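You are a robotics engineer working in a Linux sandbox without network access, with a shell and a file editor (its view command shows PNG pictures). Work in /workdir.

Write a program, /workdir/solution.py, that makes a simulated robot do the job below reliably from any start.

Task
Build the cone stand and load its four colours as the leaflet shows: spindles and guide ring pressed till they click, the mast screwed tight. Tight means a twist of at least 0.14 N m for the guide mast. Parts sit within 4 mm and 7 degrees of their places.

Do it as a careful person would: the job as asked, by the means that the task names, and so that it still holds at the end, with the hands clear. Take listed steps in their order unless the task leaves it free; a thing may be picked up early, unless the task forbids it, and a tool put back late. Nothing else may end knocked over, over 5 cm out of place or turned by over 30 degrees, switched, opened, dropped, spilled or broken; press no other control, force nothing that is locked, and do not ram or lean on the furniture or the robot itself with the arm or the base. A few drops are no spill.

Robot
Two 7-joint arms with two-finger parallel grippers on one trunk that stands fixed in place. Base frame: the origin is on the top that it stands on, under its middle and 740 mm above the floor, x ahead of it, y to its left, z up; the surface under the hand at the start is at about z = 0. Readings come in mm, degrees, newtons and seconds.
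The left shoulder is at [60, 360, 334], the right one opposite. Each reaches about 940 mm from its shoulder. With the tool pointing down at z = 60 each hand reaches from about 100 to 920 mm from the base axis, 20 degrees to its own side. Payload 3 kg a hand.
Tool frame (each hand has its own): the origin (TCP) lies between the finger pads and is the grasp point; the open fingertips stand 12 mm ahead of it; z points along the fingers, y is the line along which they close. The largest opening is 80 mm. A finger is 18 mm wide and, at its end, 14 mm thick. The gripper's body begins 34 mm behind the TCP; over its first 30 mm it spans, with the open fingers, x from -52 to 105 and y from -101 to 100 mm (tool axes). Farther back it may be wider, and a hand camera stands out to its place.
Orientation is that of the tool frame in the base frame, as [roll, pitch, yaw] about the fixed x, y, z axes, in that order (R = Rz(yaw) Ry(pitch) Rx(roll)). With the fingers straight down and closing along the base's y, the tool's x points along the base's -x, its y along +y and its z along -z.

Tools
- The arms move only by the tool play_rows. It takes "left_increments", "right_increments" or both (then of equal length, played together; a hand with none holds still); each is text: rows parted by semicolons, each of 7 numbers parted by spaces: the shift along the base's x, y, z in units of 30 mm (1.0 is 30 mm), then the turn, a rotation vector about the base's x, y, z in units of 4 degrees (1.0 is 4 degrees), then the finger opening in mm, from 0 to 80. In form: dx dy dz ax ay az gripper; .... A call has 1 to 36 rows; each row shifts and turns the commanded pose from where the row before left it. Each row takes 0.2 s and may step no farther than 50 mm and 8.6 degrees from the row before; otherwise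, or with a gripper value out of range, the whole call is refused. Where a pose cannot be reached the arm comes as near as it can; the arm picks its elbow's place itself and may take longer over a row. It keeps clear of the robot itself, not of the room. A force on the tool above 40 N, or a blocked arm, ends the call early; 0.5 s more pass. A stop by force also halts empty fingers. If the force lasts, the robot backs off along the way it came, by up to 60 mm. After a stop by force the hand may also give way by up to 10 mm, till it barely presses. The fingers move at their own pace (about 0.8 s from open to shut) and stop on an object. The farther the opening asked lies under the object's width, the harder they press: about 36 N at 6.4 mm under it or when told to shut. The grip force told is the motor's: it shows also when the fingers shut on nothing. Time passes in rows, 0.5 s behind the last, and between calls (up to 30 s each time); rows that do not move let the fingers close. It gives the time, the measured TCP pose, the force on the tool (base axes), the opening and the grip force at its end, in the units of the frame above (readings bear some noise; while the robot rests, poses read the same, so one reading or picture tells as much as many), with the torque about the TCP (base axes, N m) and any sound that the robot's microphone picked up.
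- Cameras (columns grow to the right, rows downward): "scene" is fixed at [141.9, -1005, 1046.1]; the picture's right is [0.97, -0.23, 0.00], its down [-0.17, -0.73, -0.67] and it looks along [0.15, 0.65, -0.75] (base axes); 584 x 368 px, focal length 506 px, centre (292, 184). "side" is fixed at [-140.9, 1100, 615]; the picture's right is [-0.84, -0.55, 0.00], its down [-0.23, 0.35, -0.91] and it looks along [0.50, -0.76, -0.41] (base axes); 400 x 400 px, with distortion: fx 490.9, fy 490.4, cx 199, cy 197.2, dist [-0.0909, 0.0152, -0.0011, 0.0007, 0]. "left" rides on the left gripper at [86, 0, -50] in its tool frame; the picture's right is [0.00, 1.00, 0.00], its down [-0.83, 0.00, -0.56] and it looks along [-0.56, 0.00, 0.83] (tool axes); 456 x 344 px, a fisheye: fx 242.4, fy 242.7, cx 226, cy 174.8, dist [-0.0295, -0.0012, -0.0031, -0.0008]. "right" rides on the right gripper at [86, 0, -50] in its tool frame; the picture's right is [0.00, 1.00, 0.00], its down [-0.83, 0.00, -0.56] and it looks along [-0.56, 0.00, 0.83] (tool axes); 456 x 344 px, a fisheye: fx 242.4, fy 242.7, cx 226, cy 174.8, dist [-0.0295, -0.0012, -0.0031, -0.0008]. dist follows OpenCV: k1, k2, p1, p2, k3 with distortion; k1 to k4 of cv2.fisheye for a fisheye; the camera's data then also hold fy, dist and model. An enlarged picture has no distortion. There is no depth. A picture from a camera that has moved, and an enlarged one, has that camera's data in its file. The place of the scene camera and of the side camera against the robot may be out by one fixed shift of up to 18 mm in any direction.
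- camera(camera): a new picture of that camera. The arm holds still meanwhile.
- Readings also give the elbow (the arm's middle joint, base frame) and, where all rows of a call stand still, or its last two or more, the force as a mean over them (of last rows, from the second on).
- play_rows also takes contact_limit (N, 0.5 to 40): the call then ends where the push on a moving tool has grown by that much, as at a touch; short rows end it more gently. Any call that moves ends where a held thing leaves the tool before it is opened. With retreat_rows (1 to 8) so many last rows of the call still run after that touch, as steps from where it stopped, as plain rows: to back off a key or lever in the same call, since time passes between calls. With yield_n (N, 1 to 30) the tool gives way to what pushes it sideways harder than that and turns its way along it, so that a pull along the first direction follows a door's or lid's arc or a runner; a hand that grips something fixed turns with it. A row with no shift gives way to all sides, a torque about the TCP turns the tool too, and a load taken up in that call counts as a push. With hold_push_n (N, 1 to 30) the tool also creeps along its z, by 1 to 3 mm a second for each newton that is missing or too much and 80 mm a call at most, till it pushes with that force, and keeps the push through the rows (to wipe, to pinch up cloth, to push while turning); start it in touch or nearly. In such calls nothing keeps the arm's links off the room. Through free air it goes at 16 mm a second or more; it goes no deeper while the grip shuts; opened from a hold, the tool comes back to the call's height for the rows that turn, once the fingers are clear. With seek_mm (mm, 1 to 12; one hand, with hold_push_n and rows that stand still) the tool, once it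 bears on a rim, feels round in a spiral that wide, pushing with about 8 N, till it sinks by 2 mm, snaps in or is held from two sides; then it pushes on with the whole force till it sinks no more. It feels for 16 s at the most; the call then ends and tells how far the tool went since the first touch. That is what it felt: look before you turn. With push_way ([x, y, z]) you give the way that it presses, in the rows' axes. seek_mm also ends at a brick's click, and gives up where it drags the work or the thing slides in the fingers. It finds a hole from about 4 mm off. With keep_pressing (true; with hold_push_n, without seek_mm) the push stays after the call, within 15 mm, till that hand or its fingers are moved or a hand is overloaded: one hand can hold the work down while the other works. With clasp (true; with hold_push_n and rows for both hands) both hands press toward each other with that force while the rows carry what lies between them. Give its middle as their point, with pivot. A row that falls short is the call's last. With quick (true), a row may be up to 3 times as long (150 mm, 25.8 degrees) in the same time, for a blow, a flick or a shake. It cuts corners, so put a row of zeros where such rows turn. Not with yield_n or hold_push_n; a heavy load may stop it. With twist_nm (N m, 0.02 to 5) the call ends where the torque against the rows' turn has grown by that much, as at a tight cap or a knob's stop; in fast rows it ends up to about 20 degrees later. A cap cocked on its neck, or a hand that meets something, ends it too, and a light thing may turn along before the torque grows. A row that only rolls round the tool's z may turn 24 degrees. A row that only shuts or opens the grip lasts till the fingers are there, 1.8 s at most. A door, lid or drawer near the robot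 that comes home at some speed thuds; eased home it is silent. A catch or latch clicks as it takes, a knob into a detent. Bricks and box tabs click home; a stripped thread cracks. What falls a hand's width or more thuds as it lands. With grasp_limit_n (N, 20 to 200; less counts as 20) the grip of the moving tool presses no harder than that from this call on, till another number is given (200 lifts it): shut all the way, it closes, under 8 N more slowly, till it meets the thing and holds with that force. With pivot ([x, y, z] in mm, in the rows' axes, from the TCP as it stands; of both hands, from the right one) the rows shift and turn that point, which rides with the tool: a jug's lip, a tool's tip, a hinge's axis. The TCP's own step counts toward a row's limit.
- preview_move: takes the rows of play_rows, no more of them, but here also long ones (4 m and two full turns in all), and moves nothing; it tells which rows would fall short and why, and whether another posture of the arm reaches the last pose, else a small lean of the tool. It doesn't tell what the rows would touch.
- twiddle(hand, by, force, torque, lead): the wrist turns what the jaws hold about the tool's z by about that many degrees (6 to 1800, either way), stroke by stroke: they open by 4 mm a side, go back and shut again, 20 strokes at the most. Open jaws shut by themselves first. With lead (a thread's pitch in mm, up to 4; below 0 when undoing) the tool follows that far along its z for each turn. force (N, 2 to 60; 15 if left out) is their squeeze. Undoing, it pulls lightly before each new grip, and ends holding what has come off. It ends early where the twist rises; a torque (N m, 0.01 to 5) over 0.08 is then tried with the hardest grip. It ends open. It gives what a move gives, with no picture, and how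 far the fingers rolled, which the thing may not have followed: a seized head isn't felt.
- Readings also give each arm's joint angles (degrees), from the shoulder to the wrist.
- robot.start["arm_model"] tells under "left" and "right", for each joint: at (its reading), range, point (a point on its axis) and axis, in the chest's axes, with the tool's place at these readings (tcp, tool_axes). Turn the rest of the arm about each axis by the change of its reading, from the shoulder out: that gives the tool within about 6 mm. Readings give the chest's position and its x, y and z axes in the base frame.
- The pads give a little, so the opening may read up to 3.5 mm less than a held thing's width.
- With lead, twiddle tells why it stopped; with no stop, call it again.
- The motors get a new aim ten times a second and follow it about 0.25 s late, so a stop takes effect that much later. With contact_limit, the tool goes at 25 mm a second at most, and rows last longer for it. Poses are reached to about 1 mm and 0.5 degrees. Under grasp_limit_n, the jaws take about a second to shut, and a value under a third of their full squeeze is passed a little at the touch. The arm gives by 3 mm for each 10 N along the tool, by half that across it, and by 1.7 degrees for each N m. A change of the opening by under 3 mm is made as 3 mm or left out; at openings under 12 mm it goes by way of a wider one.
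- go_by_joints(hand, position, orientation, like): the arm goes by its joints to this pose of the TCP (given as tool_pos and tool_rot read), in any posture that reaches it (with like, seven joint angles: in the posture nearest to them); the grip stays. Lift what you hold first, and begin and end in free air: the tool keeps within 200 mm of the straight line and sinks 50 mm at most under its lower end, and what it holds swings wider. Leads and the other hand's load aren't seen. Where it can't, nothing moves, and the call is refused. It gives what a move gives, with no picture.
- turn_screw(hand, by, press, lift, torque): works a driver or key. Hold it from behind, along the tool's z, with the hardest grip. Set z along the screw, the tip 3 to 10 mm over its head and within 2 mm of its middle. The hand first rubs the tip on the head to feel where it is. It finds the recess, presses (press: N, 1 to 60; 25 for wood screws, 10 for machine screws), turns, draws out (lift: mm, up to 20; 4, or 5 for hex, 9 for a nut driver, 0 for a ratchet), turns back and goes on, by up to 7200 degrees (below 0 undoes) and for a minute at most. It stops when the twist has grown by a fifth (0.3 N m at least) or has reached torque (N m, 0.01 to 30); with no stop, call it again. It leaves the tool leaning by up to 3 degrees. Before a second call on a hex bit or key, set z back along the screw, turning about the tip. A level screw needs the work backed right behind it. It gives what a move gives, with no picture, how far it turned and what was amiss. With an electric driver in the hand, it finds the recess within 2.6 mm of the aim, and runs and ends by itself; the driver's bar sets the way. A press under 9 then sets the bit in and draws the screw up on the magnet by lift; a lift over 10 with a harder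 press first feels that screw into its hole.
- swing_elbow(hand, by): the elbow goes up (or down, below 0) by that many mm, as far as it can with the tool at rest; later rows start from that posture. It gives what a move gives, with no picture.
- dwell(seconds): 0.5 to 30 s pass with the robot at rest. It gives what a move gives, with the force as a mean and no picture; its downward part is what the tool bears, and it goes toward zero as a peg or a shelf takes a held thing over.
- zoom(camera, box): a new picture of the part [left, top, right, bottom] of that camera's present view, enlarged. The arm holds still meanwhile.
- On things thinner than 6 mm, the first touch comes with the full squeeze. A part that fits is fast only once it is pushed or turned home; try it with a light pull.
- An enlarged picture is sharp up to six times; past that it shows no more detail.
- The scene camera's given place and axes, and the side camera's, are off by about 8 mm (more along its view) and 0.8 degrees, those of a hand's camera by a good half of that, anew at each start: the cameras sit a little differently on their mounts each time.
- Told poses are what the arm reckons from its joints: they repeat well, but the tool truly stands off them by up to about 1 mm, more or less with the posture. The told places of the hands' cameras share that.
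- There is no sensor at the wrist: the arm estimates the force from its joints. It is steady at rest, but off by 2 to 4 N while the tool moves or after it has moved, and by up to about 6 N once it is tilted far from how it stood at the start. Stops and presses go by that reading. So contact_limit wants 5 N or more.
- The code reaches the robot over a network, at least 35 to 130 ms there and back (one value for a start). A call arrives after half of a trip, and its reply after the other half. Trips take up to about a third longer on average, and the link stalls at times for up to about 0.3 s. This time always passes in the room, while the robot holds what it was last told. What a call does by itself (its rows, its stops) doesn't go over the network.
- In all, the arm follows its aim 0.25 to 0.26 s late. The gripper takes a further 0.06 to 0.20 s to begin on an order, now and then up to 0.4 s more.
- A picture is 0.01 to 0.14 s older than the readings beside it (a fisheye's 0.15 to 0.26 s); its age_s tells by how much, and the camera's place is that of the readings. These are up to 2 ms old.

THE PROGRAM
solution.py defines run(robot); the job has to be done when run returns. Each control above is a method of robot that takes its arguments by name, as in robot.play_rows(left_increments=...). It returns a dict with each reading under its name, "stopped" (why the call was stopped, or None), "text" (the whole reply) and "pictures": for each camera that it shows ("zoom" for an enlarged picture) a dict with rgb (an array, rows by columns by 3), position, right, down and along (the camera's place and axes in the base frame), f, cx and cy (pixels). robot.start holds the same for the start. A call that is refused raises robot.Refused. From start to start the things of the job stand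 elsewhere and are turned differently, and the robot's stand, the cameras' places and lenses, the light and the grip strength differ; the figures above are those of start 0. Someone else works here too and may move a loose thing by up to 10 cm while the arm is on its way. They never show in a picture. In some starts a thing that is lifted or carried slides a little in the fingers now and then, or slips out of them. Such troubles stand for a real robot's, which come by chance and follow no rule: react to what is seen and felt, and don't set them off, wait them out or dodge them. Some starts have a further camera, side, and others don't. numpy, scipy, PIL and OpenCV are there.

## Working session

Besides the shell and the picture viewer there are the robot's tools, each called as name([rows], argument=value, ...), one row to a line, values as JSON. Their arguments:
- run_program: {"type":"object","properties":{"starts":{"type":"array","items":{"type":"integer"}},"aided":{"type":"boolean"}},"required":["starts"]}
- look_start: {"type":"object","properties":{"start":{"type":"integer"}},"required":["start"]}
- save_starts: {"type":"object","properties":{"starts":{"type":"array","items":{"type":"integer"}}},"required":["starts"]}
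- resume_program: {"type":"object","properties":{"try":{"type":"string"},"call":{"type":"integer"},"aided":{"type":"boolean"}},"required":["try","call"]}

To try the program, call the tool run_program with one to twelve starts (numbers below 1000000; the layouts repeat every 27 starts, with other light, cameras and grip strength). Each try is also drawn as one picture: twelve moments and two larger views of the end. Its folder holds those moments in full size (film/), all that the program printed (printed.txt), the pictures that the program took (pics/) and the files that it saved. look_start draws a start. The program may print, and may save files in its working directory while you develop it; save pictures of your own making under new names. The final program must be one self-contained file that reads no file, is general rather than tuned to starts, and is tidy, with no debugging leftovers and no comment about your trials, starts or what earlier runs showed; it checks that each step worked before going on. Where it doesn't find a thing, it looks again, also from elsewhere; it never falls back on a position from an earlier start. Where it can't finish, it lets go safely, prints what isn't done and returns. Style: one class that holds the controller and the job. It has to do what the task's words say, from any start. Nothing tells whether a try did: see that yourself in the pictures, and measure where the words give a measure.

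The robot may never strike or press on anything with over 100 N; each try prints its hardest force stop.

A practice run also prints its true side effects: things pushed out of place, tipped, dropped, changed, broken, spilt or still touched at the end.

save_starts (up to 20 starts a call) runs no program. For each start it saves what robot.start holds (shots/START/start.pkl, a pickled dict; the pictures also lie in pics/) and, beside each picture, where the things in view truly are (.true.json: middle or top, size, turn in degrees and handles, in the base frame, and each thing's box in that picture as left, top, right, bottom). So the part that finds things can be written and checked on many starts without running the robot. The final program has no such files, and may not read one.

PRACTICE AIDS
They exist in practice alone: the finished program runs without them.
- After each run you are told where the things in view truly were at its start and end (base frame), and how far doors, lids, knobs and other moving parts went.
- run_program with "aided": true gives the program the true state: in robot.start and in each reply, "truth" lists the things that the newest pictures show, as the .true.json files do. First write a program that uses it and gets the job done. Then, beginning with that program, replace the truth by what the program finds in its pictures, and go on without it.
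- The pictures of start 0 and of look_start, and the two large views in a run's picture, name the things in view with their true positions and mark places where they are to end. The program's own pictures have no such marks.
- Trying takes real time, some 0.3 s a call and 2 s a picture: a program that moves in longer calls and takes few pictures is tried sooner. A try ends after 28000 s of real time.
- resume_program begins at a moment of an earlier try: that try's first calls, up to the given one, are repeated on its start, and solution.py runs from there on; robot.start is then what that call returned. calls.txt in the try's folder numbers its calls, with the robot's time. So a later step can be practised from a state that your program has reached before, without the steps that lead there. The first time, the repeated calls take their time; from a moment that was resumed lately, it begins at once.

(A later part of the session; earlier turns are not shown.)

```bash
cd /workdir && cat src/00_head.py src/10_arm.py src/20_move.py
```

```text
"""Builds the cone stand of the leaflet: mast, spindles, felt pads, cones, guide ring.

Lengths are in mm, angles in degrees. A hand pose is [x, y, z, heading, lean]: the heading is the
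bearing of the hand's camera side, and a lean above 0 swings the fingers toward that side.
A slab (table, base plate, pin block, leaflet) lies at [x, y, yaw].
"""
import contextlib
import copy
import itertools
from types import SimpleNamespace

import cv2
import numpy as np
from scipy.optimize import least_squares
from scipy.spatial.transform import Rotation

HANDS = ("right", "left")
UP, STRAIGHT_UP = np.array([0.0, 0.0, 1.0]), np.array([0.0, 0.0, 1.0, 0.0, 0.0])

# The part of the table that is searched (x and y ranges), and a point on the shelf's edge over it.
TABLE, SHELF = ((0.0, 820.0), (-680.0, 680.0)), np.array([720.0, 0.0, 500.0])

# The base plate and the block that holds the loose pins; the plate's x points away from its front.
CORNERS = ((50.0, 50.0), (50.0, -50.0), (-50.0, 50.0), (-50.0, -50.0))
SLABS = {
    "plate": dict(half=(95.0, 95.0), top=15.0, holes=((0.0, 0.0), *CORNERS)),
    "block": dict(half=(125.0, 30.0), top=20.0, holes=tuple((x, 0.0) for x in (-100.0, -50.0, 0.0, 50.0, 100.0)))}
HOLE_RADIUS = 4.2

# The leaflet, and its panel that shows the loaded stand from above.
SHEET_WIDTH, SHEET_LENGTH, SHEET_SLANT = 420.0, 297.0, 27.5
PANEL_MIDDLE, PANEL_HALF, PANEL_SCALE = np.array([151.0, 67.0]), 45.5, 0.48

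# The round parts. Heights are taken along a part's axis from its foot.
#   outline, rims, skin: (radius, height) of its shape, of the circles that show, and of circles on its colour
#   patch: radius or half sides of its coloured patch; sure: the fit that tells it; frame: the radius of a close look
#   grips: heights to hold it at, the first for when it stands; opening, squeeze: the fingers round it and on it
#   entry, home: where its foot meets its seat on the stand and where it ends
#   tilts: how it may come to rest; lying: the height of its foot and its tilt when it lies on its side
ANY_TILT = (0, 20, 40, 55, 68, 80, 90, 98, 110)
PARTS = {
    "mast": dict(
        outline=[(3.9, 0), (3.9, 11), (9, 11), (9, 14), (5, 14), (5, 137), (12, 137), (12, 161), (4, 161), (4, 170.5),
                 (3, 172)],
        rims=[(9, 14), (12, 137), (12, 161), (4, 161), (3, 172)], skin=[(12, 143), (12, 155)],
        patch=12, sure=0.5, frame=100, grips=(148, 118, 85), opening=46, squeeze=0, entry=15, home=4,
        tilts=(0, 40, 55, 68, 76, 83, 89, 95, 102), lying=(8.8, 88.7)),
    "spindle": dict(
        outline=[(3.9, 0), (3.9, 10), (8.5, 10), (8.5, 11.5), (7, 13), (7, 75), (4, 84)],
        rims=[(8.5, 10), (4, 84)], skin=[(7, 25), (7, 45), (7, 65)],
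        patch=(37, 7), sure=0.45, frame=52, grips=(56, 66, 42, 24), opening=36, squeeze=0, entry=15, home=5,
        tilts=ANY_TILT, lying=(8.7, 91.3)),
    "pad": dict(
        outline=[(28, 0), (28, 9)], rims=[(28, 0), (28, 9), (9, 9)], skin=[(14, 9), (23, 9)],
        patch=27, sure=0.6, frame=48, grips=(4.5,), opening=74, squeeze=52.5, entry=89, home=15,
        tilts=(0, 15, 30, 45), lying=None),
    "cone": dict(
        outline=[(28, 0), (28, 3), (21, 4), (21, 12), (26.3, 12), (19, 88), (12, 92), (12, 100)],
        rims=[(28, 3), (26.3, 12), (19, 88), (12, 92), (12, 100), (8, 100)], skin=[(24.5, 30), (22.5, 50), (20.5, 72)],
        patch=24, sure=0.58, frame=72, grips=(76, 55, 32), opening=66, squeeze=0, entry=89, home=24,
        tilts=ANY_TILT, lying=(27.9, 95.9)),
    "ring": dict(
        outline=[(11, 0), (11, 24), (9.5, 26)], rims=[(11, 0), (11, 24), (9.5, 26)], skin=[(11, 20), (6, 26)],
        patch=12, sure=0.42, frame=85, grips=(17,), opening=44, squeeze=0, entry=176, home=165,
        tilts=(0, 10, 20, 32, 45, 60), lying=None)}
PIN_IN_BLOCK = {"mast": 9.0, "spindle": 10.0}  # the height of a pin's foot while it stands in the block
HOOP_RADIUS, HOOP_HEIGHT, HOOP_WIRE, EYE_CIRCLE, EYE_TOP = 68.2, 2.7, 2.0, 65.0, 6.5  # the guide ring's wire parts
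PAD_RELEASE, PAD_GRIP = 60.0, 0.6  # the hand's height as it frees a pad on its spindle; the least force (N) on felt
PAD_SHORTS, PAD_DRAG = (6, 11), 32.0  # a pad by an arm's base is pinched this far short of its middle and dragged out
DAB_STEP, DAB_COUNT = 1.6, 37  # the spacing and the number of the touches that feel for a hole
END_ON_LEAN = 18.0  # past this lean the camera looks along a held pin and cannot tell how low it hangs
PUSH_OPENING = 4.0  # the opening of fingers that push a part
MAST_TWIST, MAST_PITCH = 0.3, 1.25  # N m, and mm a turn

# Colours beside the white table: hue, its slack, and the ramps (0, 1, 1, 0) of saturation and brightness.
VIVID, ANY = (0.25, 0.45, 2, 3), (0.1, 0.2, 20, 30)
TINTS = {
    "red": (357, 16, VIVID, ANY), "yellow": (46, 16, VIVID, ANY), "green": (130, 36, VIVID, ANY),
    "blue": (224, 22, VIVID, ANY), "orange": (21, 16, (0.4, 0.55, 2, 3), ANY),
    "teal": (190, 34, (0.08, 0.17, 0.5, 0.6), (0.05, 0.1, 0.62, 0.8)),
    "brown": (22, 24, (0.12, 0.25, 0.6, 0.7), (0.05, 0.1, 0.55, 0.7)),
    "felt": (0, 400, (-2, -1, 0.13, 0.2), (0.1, 0.18, 0.6, 1.05)),
    "black": (0, 400, (-2, -1, 0.17, 0.27), (-2, -1, 0.3, 0.5))}
COLOURS = ("red", "yellow", "green", "blue")
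GOOD_FIT, MOVED_AT_MOST = 0.5, 130.0
FALLEN_HEIGHTS = (*range(8, 60, 8), *range(64, 200, 14))

# Where the hands look from: the survey (x, aside, z, lean), the calibration (wrist roll, lean), a search (x, y).
SURVEY_STATIONS = ((380, 240, 340, 20), (400, 330, 380, 25), (400, 170, 360, 5), (330, 400, 360, 30))
CALIBRATION_TURNS = ((0, 25), (70, 0), (-20, -18), (-100, 25), (-170, 0))
SEARCH_STATIONS = ((360, 0), (360, -260), (360, 260), (190, 0), (290, -410), (290, 410), (400, -520), (400, 520),
                   (580, -400), (580, 300))

# The hand as boxes in the tool frame (low corner, high corner), without the fingers.
HAND_BOXES = np.array([
    [[-21, -102, -100], [21, 102, -34]],
    [[-52, -19, -84], [-20, 19, -42]],
    [[72, -18, -86], [110, 18, -44]],
    [[20, -6, -98], [85, 6, -62]],
    [[-24, -95, -160], [24, 95, -100]]], float)
PINCH = np.array([0.0, 0.0, 3.5])  # the middle of the finger pads
HEEL = np.array([-52.0, 0.0, -42.0])  # the hand's lowest point when it leans far
CARRY_FLOOR, SLAB_FLOOR = 120.0, 25.0  # how low a load may hang over the table, and from slab to slab
SLIDE_ROOM = 18.0  # how far a load may slide in the fingers without touching anything
DETOUR = 150.0  # the cost of a way that needs a second grip
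MAX_ROWS, MAX_ATTEMPTS = 36, 12


class ConeStand:
    """The controller of both arms and their cameras, and the job itself."""

    class Trouble(Exception):
        """A step did not work out; it may be tried again."""

    class Stuck(Exception):
        """The job cannot go on."""

    def __init__(self, robot):
        self.robot = robot
        self.state = dict(robot.start)
        self.settled = True
        self.arms = {hand: self.describe_arm(hand) for hand in HANDS}
        self.slabs = {"table": np.zeros(3), "plate": None, "block": None, "sheet": None}
        self.things = ([self.new_thing("mast", "guide mast", "black")]
                       + [self.new_thing("spindle", "spindle", "black") for _ in CORNERS]
                       + [self.new_thing("pad", "felt pad", "felt") for _ in CORNERS]
                       + [self.new_thing("cone", colour + " cone", colour) for colour in COLOURS]
                       + [self.new_thing("ring", "guide ring", "orange")])
        self.colour_plan, self.overviews = None, []

    @staticmethod
    def new_thing(kind, name, tint):
        """A part: where it is (foot, axis, a spoke's way), the place that it is in, and the one it is meant for."""
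        return SimpleNamespace(kind=kind, name=name, tint=tint, foot=None, axis=UP, spoke=np.array([1.0, 0, 0]),
                               place=None, goal=None, lost_at=None, hemmed_in=False, fast=False, done=False, tried=[])

    @staticmethod
    def new_place(slab, point, entry, home, tilt=0.0):
        """A place for a part: a point on a slab, the heights of the foot as it enters and as it rests, its tilt."""
        return SimpleNamespace(slab=slab, point=tuple(point), entry=entry, home=home, tilt=tilt)

    # ------------------------------------------------------------------ small geometry

    @staticmethod
    def wrap(angle, period=360.0):
        return (angle + period / 2) % period - period / 2

    @staticmethod
    def unit(vector):
        return vector / np.maximum(np.linalg.norm(vector, axis=-1, keepdims=True), 1e-9)

    @staticmethod
    def bearing(vector):
        return float(np.degrees(np.arctan2(vector[1], vector[0])))

    @staticmethod
    def yawed(angle):
        c, s = np.cos(np.radians(angle)), np.sin(np.radians(angle))
        return np.array([[c, -s, 0], [s, c, 0], [0, 0, 1]])

    def axes(self, pose):
        """The tool's axes (columns) at a hand pose."""
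        c, s = np.cos(np.radians(pose[4])), np.sin(np.radians(pose[4]))
        return self.yawed(pose[3]) @ np.array([[c, 0, s], [0, -1, 0], [s, 0, -c]])

    @staticmethod
    def raised(pose, by):
        return pose + by * STRAIGHT_UP

    def frame_along(self, axis):
        first = self.unit(np.cross([0, 1, 0] if abs(axis[1]) < 0.8 else [1, 0, 0], axis))
        return np.array([first, np.cross(axis, first), axis]).T

    @staticmethod
    def tilt(axis):
        return float(np.degrees(np.arccos(np.clip(axis[2], -1, 1))))

    @staticmethod
    def apart(first, second):
        """The level distance between two points."""
        return float(np.hypot(first[0] - second[0], first[1] - second[1]))

    @staticmethod
    def among(thing, things):
        return any(thing is one for one in things)

    def on(self, slab, point, height):
        """A point given in a slab's frame."""
        return np.array([slab[0], slab[1], height]) + self.yawed(slab[2])[:, :2] @ np.asarray(point, float)

    def at(self, place, height):
        return self.on(self.slabs[place.slab], place.point, height)

    def on_sheet(self, sheet, right, up):
        """A point of the leaflet, given from the middle of its lower edge."""
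        slant = np.radians(SHEET_SLANT)
        return self.on(sheet, (up * np.sin(slant), -right), up * np.cos(slant))

    # ------------------------------------------------------------------ readings and kinematics

    def call(self, name, **arguments):
        try:
            reply = getattr(self.robot, name)(**arguments)
        except self.robot.Refused as refusal:
            raise self.Trouble("%s was refused: %s" % (name, refusal)) from None
        self.state.update({key: value for key, value in reply.items() if key != "pictures"})
        self.settled = name in ("camera", "zoom", "dwell")
        return reply

    def measured(self, hand):
        """The tool's place and axes as read."""
        turn = Rotation.from_euler("xyz", self.state[hand + "_tool_rot"], degrees=True)
        return np.array(self.state[hand + "_tool_pos"], float), turn.as_matrix()

    def pose(self, hand):
        place, turn = self.measured(hand)
        heading = self.bearing(turn[:, 1]) + 90
        lean = np.degrees(np.arctan2(turn[2, 0], -turn[2, 2]))
        return np.array([*place, heading, lean])

    def joints(self, hand):
        return np.array(self.state[hand + "_joint angles"], float)

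    def describe_arm(self, hand):
        model, chest = self.state["arm_model"][hand], np.array(self.state["chest position"])
        axis = self.unit(np.array(model["axis"], float))
        cross = np.array([np.cross(np.eye(3), a) for a in axis])
        place, turn = self.measured(hand)
        picture = self.state["pictures"][hand]
        view = np.array([picture["right"], picture["down"], picture["along"]]).T
        return SimpleNamespace(
            at=np.array(model["at"]), limits=np.array(model["range"]), point=np.array(model["point"]) + chest,
            axis=axis, cross=cross, cross2=cross @ cross, tcp=np.array(model["tcp"]) + chest,
            tool=Rotation.from_matrix(np.array(model["tool_axes"]).T).as_matrix(), side=np.sign(axis[0, 2]),
            foot=(np.array(model["point"][0]) + chest) * [1, 1, 0], aim=(place, turn), opening=80.0,
            held=None, facing=None, lens=picture, mount=(turn.T @ (picture["position"] - place), turn.T @ view),
            camera_error=np.zeros(6), white=None, exposure=1.0)

    def forward(self, hand, angles):
        """The tool's place and axes, and a point and the direction of each joint's axis."""
        arm = self.arms[hand]
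        change = np.radians(angles - arm.at)[:, None, None]
        turns = np.eye(3) + np.sin(change) * arm.cross + (1 - np.cos(change)) * arm.cross2
        turn, shift, points, axes = np.eye(3), np.zeros(3), [], []
        for point, axis, step in zip(arm.point, arm.axis, turns):
            points.append(turn @ point + shift)
            axes.append(turn @ axis)
            turn = turn @ step
            shift = points[-1] - turn @ point
        return turn @ arm.tcp + shift, turn @ arm.tool, np.array(points), np.array(axes)

    def wrist_roll(self, hand, pose):
        """The last joint's angle at a pose, with the arm in an upright plane."""
        arm = self.arms[hand]
        middle = arm.limits[6].mean()
        return middle + self.wrap(arm.side * (self.bearing(pose[:3] - arm.foot) + 180 - pose[3]) - middle)

    def joint_room(self, hand, angles):
        limits = self.arms[hand].limits
        return np.minimum(angles - limits[:, 0], limits[:, 1] - angles)

    def strain(self, hand, angles):
        """What speaks against a posture: joints near their ends, a straight elbow or a straight wrist."""
        room = self.joint_room(hand, angles)
        return (np.sum(np.maximum(15 - room, 0) + 5 * np.maximum(8 - room, 0) ** 2)
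                + max(0, 55 - angles[3]) / 2 + 2 * max(0, 18 - angles[5]) + abs(angles[6]) / 40)

    def solve(self, hand, pose, seed=None):
        """Joint angles for a pose, near the seed or else with the elbow up; None if there are none."""
        arm, goal = self.arms[hand], self.axes(pose)
        freedom = np.ones(7)
        if seed is None:
            reach = self.apart(pose, arm.foot)
            seed = [arm.side * self.bearing(pose[:3] - arm.foot), reach / 14 - 15, 0, 215 - reach / 5.5, 0, 45,
                    self.wrist_roll(hand, pose)]
            freedom[2] = 0.15
        angles = np.array(seed, float)
        for _ in range(30):
            place, turn, points, axes = self.forward(hand, angles)
            error = np.r_[(pose[:3] - place) / 300, np.cross(turn.T, goal.T).sum(0) / 2]
            if np.linalg.norm(error) < 2e-3:
                return angles if self.joint_room(hand, angles).min() > 1 and angles[3] > 36 else None
            jacobian = np.vstack([np.cross(axes, place - points).T / 300, axes.T]) * freedom
            step = freedom * (jacobian.T @ np.linalg.solve(jacobian @ jacobian.T + 5e-4 * np.eye(6), error))
            angles = angles + np.degrees(step) * min(1.0, 0.4 / np.abs(step).max())
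< truncated lines 286-390 >
..., [[-9, -half - 14, -8], [9, -half, 12]],
            [[-11, half, -34], [11, half + 27, -8]], [[-11, -half - 27, -34], [11, -half, -8]]]])

    def hand_gap(self, pose, spheres, opening):
        """The least gap between the hand alone and these spheres."""
        boxes, local = self.hand_boxes(opening), (spheres[:, :3] - pose[:3]) @ self.axes(pose)
        outside = np.maximum(np.maximum(boxes[:, 0] - local[:, None], local[:, None] - boxes[:, 1]), 0)
        return (np.linalg.norm(outside, axis=2).min(1) - spheres[:, 3]).min(initial=np.inf)

    def clearance(self, hand, angles, pose, spheres, opening, load=None):
        """The least gap between the arm, with its load (spheres in the tool frame), and these spheres."""
        _, _, points, axes = self.forward(hand, angles)
        place, turn, boxes = pose[:3], self.axes(pose), self.hand_boxes(opening)
        middles, halves = boxes.mean(1), (boxes[:, 1] - boxes[:, 0]) / 2
        lowest = place[2] + middles @ turn[2] - halves @ np.abs(turn[2])
        if lowest.min() < 0.5:
            return lowest.min() - 0.5
        gaps = [lowest[:len(HAND_BOXES)].min()]
        near = spheres[np.linalg.norm(spheres[:, :3] - place, axis=1) < 260 + spheres[:, 3]]
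        column = self.column(hand, points[1], axes[1])
        gaps.append(self.hand_gap(pose, np.vstack([near, column]), opening))
        if load is not None:
            carried = np.c_[place + load[:, :3] @ turn.T, load[:, 3]]
            gaps += [self.gap(carried, near), self.gap(carried, column) + 14]
        elbow, wrist, sideways = points[3], points[5], axes[5]
        middle = (elbow + wrist) / 2
        links = [(place - 105 * turn[:, 2], place - 140 * turn[:, 2], 34),
                 (place - 145 * turn[:, 2], place - 215 * turn[:, 2], 47), (points[6], wrist, 52),
                 (wrist, wrist + 55 * sideways, 56), (wrist + 70 * sideways, middle + 70 * sideways, 46),
                 (middle, elbow, 64), (elbow - 55 * axes[3], elbow + 55 * axes[3], 62), (points[2], points[1], 62)]
        for start, end, radius in links:
            along = end - start
            share = np.clip((spheres[:, :3] - start) @ along / (along @ along), 0, 1)
            apart = np.linalg.norm(spheres[:, :3] - start - share[:, None] * along, axis=1)
            gaps += [(apart - spheres[:, 3]).min() - radius, min(start[2], end[2]) - radius]
        return min(gaps)

    def sweep(self, hand, poses, angles, spheres, opening, load=None):
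        """The least clearance along these poses and the joint angles at their end (None: out of reach)."""
        least = np.inf
        for pose in poses:
            angles = self.solve(hand, pose, angles)
            if angles is None:
                return -np.inf, None
            least = min(least, self.clearance(hand, angles, pose, spheres, opening, load))
        return least, angles

    # ------------------------------------------------------------------ motion

    @staticmethod
    def other(hand):
        return HANDS[1 - HANDS.index(hand)]

    def between(self, hand, start, end, shares, swing):
        """Poses on a straight leg, or on a swing round the arm's own axis that the wrist can follow."""
        shares = np.asarray(shares, float)[:, None]
        if not swing:
            return start + shares * np.r_[end[:3] - start[:3], self.wrap(end[3] - start[3]), end[4] - start[4]]
        arm = self.arms[hand]
        first, last = (np.array([self.apart(p, arm.foot), self.bearing(p[:3] - arm.foot), p[2],
                                 self.wrist_roll(hand, p), p[4]]) for p in (start, end))
        reach, bearing, height, roll, lean = (first + shares * (last - first)).T
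        outward = np.c_[np.cos(np.radians(bearing)), np.sin(np.radians(bearing))]
        return np.c_[arm.foot[:2] + reach[:, None] * outward, height, bearing + 180 - arm.side * roll, lean]

    def steps_needed(self, hand, start, end, swing, shift, turn):
        change = np.diff(self.between(hand, start, end, np.linspace(0, 1, 9), swing), axis=0)
        return 8 * max(np.linalg.norm(change[:, :3], axis=1).max() / shift,
                       np.linalg.norm(change[:, 3:], axis=1).max() / turn)

    def rows(self, hand, rows, **options):
        """Plays rows of (shift, rotation vector), minding the commanded pose."""
        arm = self.arms[hand]
        text = ";".join(" ".join("%.5f" % value for value in (*(shift / 30), *(turn / 4), arm.opening))
                        for shift, turn in rows)
        reply = self.call("play_rows", **{hand + "_increments": text}, **options)
        place, axes = arm.aim
        for shift, turn in rows:
            place, axes = place + shift, Rotation.from_rotvec(turn, degrees=True).as_matrix() @ axes
        now = self.measured(hand)
        followed = np.linalg.norm(now[0] - place) < 2 and np.abs(now[1] - axes).max() < 0.03
        arm.aim = (place, axes) if followed and not reply["stopped"] and "hold_push_n" not in options else now
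        if self.warned_of_loss(reply):
            self.check_grip(hand)
        return reply

    @staticmethod
    def warned_of_loss(reply):
        return "left the tool" in (reply["stopped"] or "")

    def rest(self, hand, count=1, **options):
        return self.rows(hand, [(np.zeros(3), np.zeros(3))] * count, **options)

    def set_opening(self, hand, opening):
        self.arms[hand].opening = float(np.clip(opening, 0, 80))
        self.rest(hand, 2)

    def leg(self, hand, goal, swing=False, speed=40.0):
        """A move through free air, which has to get there."""
        if not self.glide(hand, goal, swing, speed)["stopped"] and not self.arrived(hand, goal):
            if np.linalg.norm(self.pose(hand)[:3] - goal[:3]) < 15:
                self.glide(hand, goal)
        if not self.arrived(hand, goal):
            raise self.Trouble("the %s hand did not get to its pose" % hand)

    def glide(self, hand, goal, swing=False, speed=40.0, **options):
        """One eased move toward a pose."""
        arm, start = self.arms[hand], self.pose(hand)
        start[:3] = arm.aim[0]
        needed = self.steps_needed(hand, start, goal, swing, speed, 7.0)
        count = int(np.ceil(needed)) + 1
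        if count > 2 and "contact_limit" not in options:
            pace = np.minimum(np.minimum(np.arange(1, count + 2), np.arange(count + 1, 0, -1)) / 2.5, 1)
        else:
            pace = np.ones(count)
        poses = self.between(hand, start, goal, np.cumsum(pace) / pace.sum(), swing)
        skew = Rotation.from_matrix(arm.aim[1] @ self.axes(start).T).as_rotvec()
        place, axes = arm.aim
        rows = []
        for number, pose in enumerate(poses, 1):
            turned = Rotation.from_rotvec(skew * (1 - number / len(poses))).as_matrix() @ self.axes(pose)
            rows.append((pose[:3] - place, Rotation.from_matrix(turned @ axes.T).as_rotvec(degrees=True)))
            place, axes = pose[:3], turned
        for first in range(0, len(rows), MAX_ROWS):
            reply = self.rows(hand, rows[first:first + MAX_ROWS], **options)
            if reply["stopped"]:
                break
        if self.warned_of_loss(reply) and not self.arrived(hand, goal):
            return self.glide(hand, goal, swing, speed, **options)
        return reply

    def arrived(self, hand, goal):
        place, axes = self.measured(hand)
        return np.linalg.norm(place - goal[:3]) < 4 and np.abs(axes - self.axes(goal)).max() < 0.05

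    def stand_off(self, hand, pose, height):
        """The pose at this height, drawn away from the other arm's column and eased till it is well in reach."""
        arm, result = self.arms[hand], self.raised(pose, height - pose[2])
        outward, from_other = ((pose[:3] - self.arms[one].foot)[:2] for one in (hand, self.other(hand)))
        if height > pose[2] + 60:
            result[4] = np.clip(pose[4], -25, 22)
            away = self.unit(self.unit(from_other) - self.unit(outward))
            result[:2] += max(0, 290 - np.linalg.norm(from_other)) * away
        for _ in range(8 * (height > pose[2] + 30)):
            angles, wrist = self.solve(hand, result), result[:3] - 215 * self.axes(result)[:, 2]
            if (angles is not None and 42 < angles[3] < 168 and self.joint_room(hand, angles).min() > 4
                    and wrist[0] < SHELF[0] - 160):
                break
            result[:2] += np.clip(430 - self.apart(result, arm.foot), -20, 20) * self.unit(outward)
            result[4] *= 0.85
        return result

    def route(self, hand, start, angles, goal, spheres, load=None):
        """The lowest clear way: its legs (pose, swing) and the joint angles at its end.

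        It passes over the height of the cones, which may have been moved, unless it leads from slab to slab.
        """
        arm, lowest = self.arms[hand], CARRY_FLOOR + 90
        if load is not None:
            hang = max((load[:, 3] - load[:, :3] @ self.axes(pose)[2]).max() for pose in (start, goal))
            lowest = hang + (SLAB_FLOOR if self.slab_tops(np.array([start[:3], goal[:3]])).all() else CARRY_FLOOR)
        if self.apart(goal, start) < 15 and abs(self.wrap(goal[3] - start[3])) < 20:
            gap, end = self.sweep(hand, self.between(hand, start, goal, np.linspace(0.25, 1, 4), False), angles,
                                  spheres, arm.opening, load)
            if gap > 2:
                return [(goal, False)], end
        best = None
        for height in np.arange(max(lowest, min(start[2], goal[2])), 470, 30.0):
            if height < max(start[2], goal[2]) - 100:
                continue
            over_start = self.stand_off(hand, start, max(height, start[2]))
            over_goal = self.stand_off(hand, goal, max(height, goal[2]))
            legs = [(over_start, False), (over_goal, True), (goal, False)]
            if np.any(over_goal[[0, 1, 4]] != goal[[0, 1, 4]]):
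                legs.insert(2, (self.raised(goal, 30), False))
            if np.any(over_start[[0, 1, 4]] != start[[0, 1, 4]]):
                legs.insert(0, (self.raised(start, 30), False))
            here, end, slack, used = start, angles, np.inf, []
            for pose, swing in legs:
                needed = self.steps_needed(hand, here, pose, swing, 22.0, 10.0)
                if needed > 0.05:
                    shares = np.linspace(0, 1, int(needed) + 2)[1:]
                    gap, end = self.sweep(hand, self.between(hand, here, pose, shares, swing), end, spheres,
                                          arm.opening, load)
                    slack = min(slack, gap - 12 if swing else gap - 1)
                    used.append((pose, swing))
                    if end is None:
                        break
                here = pose
            if slack > 0:
                return used, end
            if slack > -6 and (best is None or slack > best[0]):
                best = (slack, used, end)
        return best[1:] if best else (None, None)

    def travel(self, hand, goal):
        """Takes a hand, and what it holds, to a pose by a clear way."""
        arm = self.arms[hand]
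        self.unpark(hand)
        load = self.load(arm.held)
        spheres = self.surroundings(hand)
        legs, _ = self.route(hand, self.pose(hand), self.joints(hand), goal, spheres, load)
        if legs is None and load is None:
            self.withdraw(hand)
            legs, _ = self.route(hand, self.pose(hand), self.joints(hand), goal, spheres)
        if legs is None:
            raise self.Trouble("there is no clear way for the %s hand" % hand)
        for pose, swing in legs:
            self.leg(hand, pose, swing, 42.0 if load is None else 30.0)
            if swing and load is None:
                self.straighten(hand)

    def load(self, held):
        """The spheres of what a hand holds, in its tool frame, with room for it to slide."""
        if held is None:
            return None
        return np.vstack([self.placed(held.thing.kind, held.foot - slide * held.axis, held.axis)
                          for slide in (0, SLIDE_ROOM)])

    def by_joints(self, hand, angles, place, axes):
        self.call("go_by_joints", hand=hand, position=[float(v) for v in place], like=[float(v) for v in angles],
                  orientation=Rotation.from_matrix(axes).as_euler("xyz", degrees=True).tolist())
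        self.arms[hand].aim = self.measured(hand)

    def straighten(self, hand):
        """Brings an elbow that has wandered sideways back up, in free air."""
        pose = self.raised(self.pose(hand), 15)
        angles = self.solve(hand, pose)
        if angles is None or np.abs(angles - self.joints(hand)).max() < 20:
            return
        arm = self.arms[hand]
        if self.clearance(hand, angles, pose, self.surroundings(hand), arm.opening, self.load(arm.held)) > 15:
            with contextlib.suppress(self.Trouble):
                self.by_joints(hand, angles, pose[:3], self.axes(pose))

    def home(self, hand, bearing=0.0):
        """A pose high over the table, in easy reach, at this bearing outward from the arm's axis."""
        arm = self.arms[hand]
        direction = -arm.side * bearing
        return np.array([*(arm.foot + self.yawed(direction) @ [460, 0, 370]), direction + 180, 0.0])

    def withdraw(self, hand):
        """Lifts the hand out of where it is and takes it home."""
        pose, home = self.pose(hand), self.home(hand)
        if pose[2] < 300:
            self.glide(hand, self.raised(pose, 30), contact_limit=15)
            self.glide(hand, self.stand_off(hand, pose, 300.0))
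        self.straighten(hand)
        stopped = self.glide(hand, home, swing=True)["stopped"]
        if not stopped and not self.arrived(hand, home) and self.pose(hand)[2] > 240:
            self.by_joints(hand, self.solve(hand, home), home[:3], self.axes(home))
        self.straighten(hand)

    def parked_angles(self, hand, point):
        """The idle posture: hand swung outward, the shoulder's narrow side facing the point."""
        arm = self.arms[hand]
        facing = float(np.clip(arm.side * self.bearing(point - arm.foot), -30, 70))
        if arm.facing is not None and (abs(facing - arm.facing) < 8 or self.apart(point, arm.foot) > 380):
            facing = arm.facing
        return np.array([facing, -12, -75 - facing, 112, 0, 70, 0])

    def park(self, hand, point):
        """Gets an arm out of the way of work at this point."""
        arm = self.arms[hand]
        angles = self.parked_angles(hand, point)
        if arm.facing is None:
            self.travel(hand, self.home(hand, 75))
        if arm.facing != angles[0]:
            self.by_joints(hand, angles, *self.forward(hand, angles)[:2])
            arm.facing = angles[0]

    def unpark(self, hand):
        arm = self.arms[hand]
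        if arm.facing is not None:
            pose = self.home(hand, 75)
            self.by_joints(hand, self.solve(hand, pose), pose[:3], self.axes(pose))
            arm.facing = None
```

```bash
cd /workdir && sed -n 105,225p src/10_arm.py
```

```text
            seed = [arm.side * self.bearing(pose[:3] - arm.foot), reach / 14 - 15, 0, 215 - reach / 5.5, 0, 45,
                    self.wrist_roll(hand, pose)]
            freedom[2] = 0.15
        angles = np.array(seed, float)
        for _ in range(30):
            place, turn, points, axes = self.forward(hand, angles)
            error = np.r_[(pose[:3] - place) / 300, np.cross(turn.T, goal.T).sum(0) / 2]
            if np.linalg.norm(error) < 2e-3:
                return angles if self.joint_room(hand, angles).min() > 1 and angles[3] > 36 else None
            jacobian = np.vstack([np.cross(axes, place - points).T / 300, axes.T]) * freedom
            step = freedom * (jacobian.T @ np.linalg.solve(jacobian @ jacobian.T + 5e-4 * np.eye(6), error))
            angles = angles + np.degrees(step) * min(1.0, 0.4 / np.abs(step).max())
        return None

    # ------------------------------------------------------------------ clearance

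    @staticmethod
    def beads(start, end, radius, gap=None):
        """Spheres (x, y, z, radius) along a line."""
        start, end = np.asarray(start, float), np.asarray(end, float)
        count = int(np.linalg.norm(end - start) / (gap or 0.8 * radius)) + 2
        return np.c_[np.linspace(start, end, count), np.full(count, radius)]

    @staticmethod
    def gap(first, second):
        """The least gap between two sets of spheres."""
        apart = np.linalg.norm(first[:, None, :3] - second[:, :3], axis=2)
        return (apart - first[:, 3:] - second[:, 3]).min(initial=np.inf)

    @staticmethod
    def shape(kind):
        """Spheres that fill a part, in its own frame."""
        around = np.radians(np.arange(0, 360, 15))
        circle = np.c_[np.cos(around), np.sin(around)]
        if kind == "pad":
            return np.c_[23 * circle, np.full(24, 4.5), np.full(24, 5.5)]
        if kind == "ring":
            rim = np.c_[HOOP_RADIUS * circle, np.full(24, 3.0), np.full(24, 5.0)]
            return np.vstack([rim, [[0, 0, 14, 14]]])
        heights, radii = {
            "cone": ([22, 40, 58, 76, 90], [29, 25, 24, 23, 14]),
            "spindle": (range(6, 80, 6), [7.5] * 13),
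            "mast": ([*range(6, 140, 7), 145, 153, 167], [6] * 20 + [13.5, 13.5, 5])}[kind]
        return np.array([[0, 0, z, r] for z, r in zip(heights, radii)], float)

    def placed(self, kind, foot, axis):
        """The spheres of a part that stands on this foot along this axis."""
        spheres = self.shape(kind)
        return np.c_[foot + spheres[:, :3] @ self.frame_along(axis).T, spheres[:, 3]]

    def column(self, hand, shoulder, across):
        """An arm's base, with the room that the robot keeps around it, its column and its shoulder."""
        foot = self.arms[hand].foot
        return np.vstack([self.beads(foot + 20 * UP, foot + 60 * UP, 104, 40), [*(foot + 115 * UP), 92],
                          self.beads(foot + 140 * UP, shoulder, 72),
                          self.beads(shoulder - 70 * across, shoulder + 70 * across, 72)])

    def arm_spheres(self, hand, angles):
        """An arm that stands still, with the room that the robot keeps around itself."""
        place, turn, points, axes = self.forward(hand, angles)
        foot, shoulder, elbow, wrist = self.arms[hand].foot, points[1], points[3], points[5]
        return np.vstack([
            self.column(hand, shoulder, axes[1]), self.beads(foot + 20 * UP, foot + [-80, 0, 20], 86),
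            self.beads(foot + 210 * UP, shoulder - 65 * axes[1], 70),
            self.beads(shoulder + 65 * axes[1], (shoulder + points[2]) / 2, 70), self.beads(shoulder, points[2], 74),
            self.beads(elbow - 60 * axes[3], elbow + 60 * axes[3], 76), self.beads(elbow, wrist, 80),
            self.beads(points[6], place, 110)])

    def surroundings(self, hand, without=(), other_angles=None):
        """All that the hand must keep off, as spheres: the trunk, the shelf, the other arm and the work."""
        other = self.other(hand)
        return np.vstack([
            self.beads([0, 0, 10], [0, 0, 60], 66), self.beads([-90, 0, 108], [52, 0, 108], 46),
            self.beads([-3, 0, 115], [-200, 0, 1040], 36), self.beads(SHELF - [0, 700, 0], SHELF + [0, 700, 0], 70),
            self.arm_spheres(other, self.joints(other) if other_angles is None else other_angles),
            self.slab_spheres(), self.standing(without)])

    def slab_spheres(self):
        groups = [np.zeros((0, 4))]
        for name, shape in SLABS.items():
            (length, width), slab = shape["half"], self.slabs[name]
            for y in np.linspace(12 - width, width - 12, int(width / 7)) if slab is not None else ():
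                ends = [self.on(slab, (x, y), shape["top"] - 12) for x in (12 - length, length - 12)]
                groups.append(self.beads(*ends, 12, 14))
        return np.vstack(groups)

    def part_spheres(self, without=()):
        return np.vstack([np.zeros((0, 4))] + [self.placed(thing.kind, thing.foot, thing.axis) for thing in self.things
                                               if thing.foot is not None and not self.among(thing, without)])

    def standing(self, without=()):
        """The spheres of the leaflet and of the parts whose places are known."""
        groups, sheet = [self.part_spheres(without)], self.slabs["sheet"]
        for up in np.arange(0, SHEET_LENGTH + 5, 20) if sheet is not None else ():
            ends = [self.on_sheet(sheet, right, up) for right in (-SHEET_WIDTH / 2, SHEET_WIDTH / 2)]
            groups.append(self.beads(*ends, 14, 20))
        return np.vstack(groups)

    def slab_tops(self, points):
        """The top of the slab under each point, or 0."""
        tops = np.zeros(len(points))
        for name, shape in SLABS.items():
            slab = self.slabs[name]
            if slab is not None:
                local = ((points - slab) @ self.yawed(slab[2]))[:, :2]
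                tops[np.all(np.abs(local) < np.add(shape["half"], 2), axis=1)] = shape["top"]
        return tops

    def ground(self, points):
        """The top of the highest slab under any of these points."""
        return self.slab_tops(points).max()

    @staticmethod
    def hand_boxes(opening):
        half = opening / 2
        return np.concatenate([HAND_BOXES, [
            [[-9, half, -8], [9, half + 14, 12]], [[-9, -half - 14, -8], [9, -half, 12]],
            [[-11, half, -34], [11, half + 27, -8]], [[-11, -half - 27, -34], [11, -half, -8]]]])

    def hand_gap(self, pose, spheres, opening):
        """The least gap between the hand alone and these spheres."""
```

```bash
cd /workdir && cat src/50_plan.py
```

```text
    # ------------------------------------------------------------------ choosing grips and placings

    def grip_pose(self, thing, grip):
        """The pose of a grip (heading, lean, height along the part, how far short of its axis, opening)."""
        pose = np.array([*(self.yawed(grip.heading) @ [-grip.short, 0, 0]), grip.heading, grip.lean])
        pose[:3] += thing.foot + grip.along * thing.axis - self.axes(pose) @ PINCH
        return self.off_ground(pose, grip.opening)

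    def fingertips(self, pose, opening):
        corners = [[x, side * y, 12] for x in (-9, 9) for side in (-1, 1) for y in (0, opening / 2, opening / 2 + 14)]
        return pose[:3] + corners @ self.axes(pose).T

    def off_ground(self, pose, opening):
        """The pose, raised till the fingertips are clear of the table and the slabs, and the heel of the table."""
        tips, heel = self.fingertips(pose, opening), pose[:3] + self.axes(pose) @ HEEL
        return self.raised(pose, max(0, self.ground(tips) + 2.2 - tips[:, 2].min(), 3.5 - heel[2]))

    def hover_height(self, thing, pose):
        """The height over a grip from which the part is looked at."""
        spheres = self.placed(thing.kind, thing.foot, thing.axis)
        return max((spheres[:, 2] + spheres[:, 3]).max() + 38, 120, pose[2] + 50)

    def way_out(self, hand, thing, pose):
        """The change of pose for each mm that a hand rises from a grip: straight up, but away from its arm's base."""
        outward = (pose[:3] - self.arms[hand].foot)[:2]
        cramped = thing.place is None and np.linalg.norm(outward) < 200
        return np.array([*(0.6 * cramped * self.unit(outward)), 1, 0, 0])

    def holding(self, thing, along, place, axes):
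        """How a part lies in the tool frame once the fingers have centred it."""
        axis = self.unit(thing.axis @ axes * [1, 0, 1])
        foot = (thing.foot + along * thing.axis - place) @ axes * [1, 0, 1] - along * axis
        return SimpleNamespace(thing=thing, foot=foot, axis=axis, spoke=thing.spoke @ axes)

    @staticmethod
    def carried(held, place, axes):
        """The foot and axis of a held part in the base frame."""
        return place + axes @ held.foot, axes @ held.axis

    @staticmethod
    def lean_for(held, place):
        """The hand's lean at which a held part has the tilt that a place asks for."""
        slant = np.degrees(np.arctan2(held.axis[0], -held.axis[2]))
        return slant - np.sign(slant) * place.tilt

    def held_pose(self, held, place, heading, foot):
        """The pose that brings a held part's foot to a point; the ring's spokes go square to the plate."""
        pose = np.array([0, 0, 0, heading, self.lean_for(held, place)])
        if held.thing.kind == "ring":
            pose[3] += self.wrap(self.slabs["plate"][2] - self.bearing(self.axes(pose) @ held.spoke), 45)
        pose[:3] = foot - self.axes(pose) @ held.foot
        return pose

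    def place_poses(self, held, place, heading):
        """The pose over a place and the one at which the part is let go."""
        last = self.held_pose(held, place, heading, self.at(place, place.home))
        over = self.raised(last, place.entry - place.home + 32)
        if held.thing.kind == "pad" and place is held.thing.goal:
            last[2] = PAD_RELEASE
        return over, self.off_ground(last, PARTS[held.thing.kind]["opening"])

    def suits(self, held, place):
        """Whether a part can be put in a place as it lies in the fingers."""
        only_stood_up = not place.tilt and (place is not held.thing.goal or held.thing.kind in PIN_IN_BLOCK)
        return abs(self.lean_for(held, place)) <= (65 if only_stood_up else 45)

    def finishes(self, held):
        """Whether a part can also be made fast as it lies in the fingers. The mast is turned about the tool's axis."""
        lean = abs(self.lean_for(held, held.thing.goal))
        if held.thing.kind == "mast":
            return lean <= 3 and abs(held.foot[0]) < 8 and 140 < held.foot[2] < 169
        return lean <= 45

    def free_spots(self, hand, thing, near, room):
        """Points of the table with this much room round them, in easy reach of a hand, the best first."""
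        spheres, spots = np.vstack([self.slab_spheres(), self.standing([thing])]), []
        for point in itertools.product(range(240, 541, 50), range(-575, 576, 50)):
            gap = (np.linalg.norm(spheres[:, :2] - point, axis=1) - spheres[:, 3]).min()
            if gap > room and 330 < self.apart(point, self.arms[hand].foot) < 620 and self.apart(point, near) > 50:
                spots.append((max(0, room + 70 - gap) + 0.1 * self.apart(point, near), point))
        return [np.array([*point, 0.0]) for _, point in sorted(spots)]

    def lying_places(self, hand, held, near, spheres):
        """Places to lay a part, each with a heading, from which it can be taken at the slant that stands it up."""
        part = PARTS[held.thing.kind]
        (height, tilt), half = part["lying"], part["outline"][-1][1] / 2
        for spot in self.free_spots(hand, held.thing, near, half + 20):
            for heading in range(0, 360, 60):
                outward = -self.yawed(heading)[:, 0]
                again = np.array([*(spot + (part["grips"][0] - half) * outward)[:2], height + 12, heading, 42.0])
                if self.cost(hand, held.thing, self.raised(again, 100), again, spheres, part["opening"])[0] < 15:
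                    place = self.new_place("table", (spot - half * outward)[:2], height + 60, height, tilt)
                    yield place, [heading + 180 * (held.axis[0] > 0)]

    def destinations(self, hand, held, near, spheres):
        """Groups of places, each with the hand's headings: the part's seat, places to stand it, places to lay it."""
        thing = held.thing
        yield [(thing.goal, self.slabs["plate"][2] + np.arange(0, 360, 45 if thing.kind == "ring" else 15))]
        if thing.kind in PIN_IN_BLOCK:
            yield [(self.slot(thing.kind, hole), self.slabs["block"][2] + np.arange(0, 360, 30))
                   for hole in self.empty_holes("block")]
        else:
            yield [(self.new_place("table", spot[:2], 45, 0), np.arange(0, 360, 30))
                   for spot in self.free_spots(hand, thing, near, 105 if thing.kind == "ring" else 65)[:4]]
        if PARTS[thing.kind]["lying"]:
            yield itertools.islice(self.lying_places(hand, held, near, spheres), 8)

    def cost(self, hand, thing, over, last, spheres, opening):
        """What speaks against going straight down from one pose to another, and the joint angles at the first."""
        poses = self.between(hand, over, last, (1, 0.75, 0.4, 0), False)
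        gap, below = self.sweep(hand, poses[:1], None, spheres, opening)
        if gap > 1:
            more, angles = self.sweep(hand, poses[1:], below, spheres, opening)
            gap = min(gap, more)
        if gap <= 1:
            return np.inf, None
        column = self.arms[self.other(hand)].foot
        crowding = max(0, 280 - self.apart(last, column)) * (1.0 if abs(last[1]) > abs(column[1]) else 0.4)
        repeats = sum(12 + 25 * (abs(self.wrap(last[3] - old[3])) < 25) for used, old in thing.tried
                      if used == hand and self.apart(last, old) < 40)
        strain = max(self.strain(hand, below), self.strain(hand, angles))
        return 2 * max(0, 15 - gap) + strain + max(0, abs(last[4]) - 45) + crowding + repeats, angles

    def placings(self, hand, held, near, spheres):
        """The ways (cost, place, heading, pose over the place) to put a held part down, the best first."""
        for rank, group in enumerate(self.destinations(hand, held, near, spheres)):
            ways, detours = [], rank or not self.finishes(held)
            for place, headings in group:
                for heading in headings if self.suits(held, place) else ():
                    over, last = self.place_poses(held, place, heading)
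                    cost = self.cost(hand, held.thing, over, last, spheres, PARTS[held.thing.kind]["opening"])[0]
                    if cost < np.inf:
                        ways.append((DETOUR * detours + cost, place, heading, over))
            yield from sorted(ways, key=lambda way: way[0])[:6]

    def ways_to_grip(self, thing, lean):
        """The grips (heading, along, short, opening) that may do for a part, each with what speaks against it."""
        part, tilt = PARTS[thing.kind], self.tilt(thing.axis)
        first = self.bearing(thing.axis) if tilt else 0 if thing.place is None else self.slabs[thing.place.slab][2]
        for turn in range(0, 360, 15):
            if thing.kind == "pad" and lean > 45:
                yield from ((first + turn, part["grips"][0], by, part["opening"], 20 * by) for by in PAD_SHORTS)
                continue
            skew = np.sin(np.radians(tilt)) * abs(self.wrap(turn, 180))
            for rank, along in enumerate(part["grips"] if tilt else part["grips"][:1]) if skew < 46 else ():
                yield first + turn, along, 0, part["opening"] + 10 * (skew > 31), skew + 10 * rank
                if skew < 16 and thing.place is None:
                    yield first + turn, along, 0, 2 * self.radius(thing.kind, along) + 9, skew + 10 * rank + 15

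    def grips(self, hand, thing, lean, spheres):
        """The grips with which a hand at this lean can close on a part and has room to square it, the best first."""
        own, found = self.placed(thing.kind, thing.foot, thing.axis), []
        near = spheres[np.linalg.norm(spheres[:, :3] - thing.foot, axis=1) < 330]
        for heading, along, short, opening, dislike in self.ways_to_grip(thing, lean):
            grip = SimpleNamespace(hand=hand, heading=heading, lean=lean, along=along, short=short,
                                   opening=min(opening, 80))
            pose = self.grip_pose(thing, grip)
            grip.way, grip.drag = self.way_out(hand, thing, pose), self.yawed(heading) @ [-PAD_DRAG * (short > 0), 0, 0]
            if ((thing.foot + along * thing.axis)[2] < self.fingertips(pose, 0)[:, 2].min() + 2
                    or any(self.hand_gap(pose + up * grip.way, own, grip.opening) < 1 for up in (0, 15, 35))
                    or any(self.hand_gap(one, near, grip.opening) < 1
                           for one in np.linspace(pose, pose + [*grip.drag, 0, 0], 4 if short else 1))):
                continue
            grip.over = pose + (self.hover_height(thing, pose) - pose[2]) * grip.way
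            grip.held = self.holding(thing, along, pose[:3], self.axes(pose))
            turned = self.placed(thing.kind, *self.carried(grip.held, pose[:3], self.axes(pose)))
            if min(self.gap(turned, near), self.gap((turned + own) / 2, near)) < min(0, self.gap(own, near)) - 3:
                continue
            if lean > 40 and self.solve(hand, grip.over) is None:
                grip.over, dislike = pose + 50 * grip.way, dislike + 10
            cost, grip.angles = self.cost(hand, thing, grip.over, pose, spheres, grip.opening)
            grip.cost = cost + dislike
            found.append(grip)
        return sorted((grip for grip in found if grip.cost < np.inf), key=lambda grip: grip.cost)

    def scene_for(self, hand, thing):
        """What a hand that goes for a part must keep off, once the other arm is parked."""
        return self.surroundings(hand, [thing], self.parked_angles(self.other(hand), thing.foot))

    def choose_grip(self, thing):
        """The grip with which a part can best be taken up and brought to its seat or nearer to that; else None."""
        upright, least, best, placings = self.tilt(thing.axis) == 0, np.inf, None, {}
        scenes = {hand: self.scene_for(hand, thing) for hand in HANDS}
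        starts = [((0.4 * abs(lean) + 0.01 * lean ** 2 if upright else 0.1 * (42 - lean)) + 4 * (lean < 0)
                   + 6 * (self.arms[hand].facing is not None), hand, lean)
                  for hand in HANDS for lean in (0, 12, 22, 32, 42, -12, -22) + (50,) * upright]
        for prior, hand, lean in sorted(starts):
            for grip in self.grips(hand, thing, lean, scenes[hand])[:4 if upright else 10] if prior < least else ():
                key = (hand, grip.along, round(self.lean_for(grip.held, thing.goal) / 5))
                if prior + grip.cost < least and key not in placings:
                    placings[key] = list(itertools.islice(self.placings(hand, grip.held, thing.foot, scenes[hand]), 2))
                for cost, _, _, target in placings.get(key, ()):
                    if prior + grip.cost + cost < least and all(
                            self.route(hand, grip.over, grip.angles, goal, scenes[hand], load)[0] is not None
                            for goal, load in ((self.home(hand), None), (target, self.load(grip.held)))):
                        least, best = prior + grip.cost + cost, grip
        return best

    def push_ways(self, thing):
        """The ways to push a fallen part: any if it is flat, else along its length or a slab's edge that guides it."""
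        if not PARTS[thing.kind]["lying"]:
            return range(0, 360, 30)
        own = self.bearing(thing.axis)
        guides = [self.wrap(self.slabs[name][2] - own, 90) for name in SLABS]
        return [own + turn + back for turn in (0, *guides) for back in (0, 180) if abs(turn) < 25]

    def freeing_shifts(self, thing):
        """The shifts that are open to a fallen part and end where it can be gripped."""
        own, moved = self.placed(thing.kind, thing.foot, thing.axis), copy.copy(thing)
        others = np.vstack([self.slab_spheres(), self.standing([thing])])
        scenes = {hand: self.scene_for(hand, thing) for hand in HANDS}
        for way in self.push_ways(thing):
            reachable = 0
            for shift in np.outer(range(10, 240, 10), self.yawed(way)[:, 0]):
                if self.gap(own + [*shift, 0], others) < min(0, self.gap(own, others)) - 3:
                    break
                moved.foot = thing.foot + shift
                reachable += any(self.grips(hand, moved, lean, scenes[hand]) for lean in (42, 22, 0) for hand in HANDS)
                if reachable == 2:
                    yield shift
                    break

    def push_points(self, thing, way):
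        """Where the fingertips may take on a part: low behind it, or else, unless it is flat, bearing on its top."""
        own = self.placed(thing.kind, thing.foot, thing.axis)
        rear = min(own, key=lambda sphere: sphere[:3] @ way - sphere[3])
        behind = (rear[:3] - (rear[3] + 24) * way) * [1, 1, 0] + (self.ground(rear[None, :3]) + 3.5) * UP
        return [behind], own[::2, :3] + (own[::2, 3:] - 4) * UP if PARTS[thing.kind]["lying"] else []

    def push_poses(self, thing, points, stroke):
        """The hands and poses that put the fingertips at one of these points and have room all through a stroke."""
        steps, aside = np.linspace(0, np.r_[stroke, 0, 0], 9), np.cross(self.unit(stroke), UP)
        turns = sorted(range(0, 360, 15), key=lambda turn: abs(self.wrap(turn, 90)))
        for lean, hand in itertools.product((0, 12, -12, 24, -24, 36, -36, 50), HANDS):
            spheres = self.scene_for(hand, thing)
            near = spheres[np.linalg.norm(spheres[:, :3] - thing.foot, axis=1) < 330 + np.linalg.norm(stroke)]
            for turn, offset, point in itertools.product(turns, (0, 4, -4, 8, -8), points):
                pose = np.array([0, 0, 0, self.bearing(stroke) + turn, lean], float)
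                pose[:3] = point + offset * aside - self.axes(pose) @ [-9 * np.sign(lean), 0, 12]
                if (all(self.hand_gap(one, near, PUSH_OPENING) > 1
                        and self.ground(self.fingertips(one, PUSH_OPENING)) < point[2] for one in pose + steps)
                        and self.cost(hand, thing, self.raised(pose, 110), pose, spheres, PUSH_OPENING)[0] < np.inf
                        and self.sweep(hand, pose + steps, None, spheres, PUSH_OPENING)[0] > 1):
                    yield hand, pose

    def choose_push(self, thing):
        """The hand, its pose and its stroke that bring a fallen part all or some of the way to a grip; else None."""
        shifts = sorted(self.freeing_shifts(thing), key=np.linalg.norm)
        strokes = shifts + [45 * self.unit(shift) for shift in shifts if np.linalg.norm(shift) > 45]
        for side, stroke in itertools.product((0, 1), strokes):
            for hand, pose in self.push_poses(thing, self.push_points(thing, self.unit(stroke))[side], stroke):
                return hand, pose, stroke
        return None

    def choose_placing(self, hand, to_seat=True):
        """The place, the heading and the pose over it for the part that a hand holds; None if there is no way."""
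        held, pose, spheres = self.arms[hand].held, self.pose(hand), self.surroundings(hand)
        for _, place, heading, over in self.placings(hand, held, pose, spheres):
            if ((to_seat or place is not held.thing.goal)
                    and self.route(hand, pose, self.joints(hand), over, spheres, self.load(held))[0] is not None):
                return place, heading, over
        return None
```

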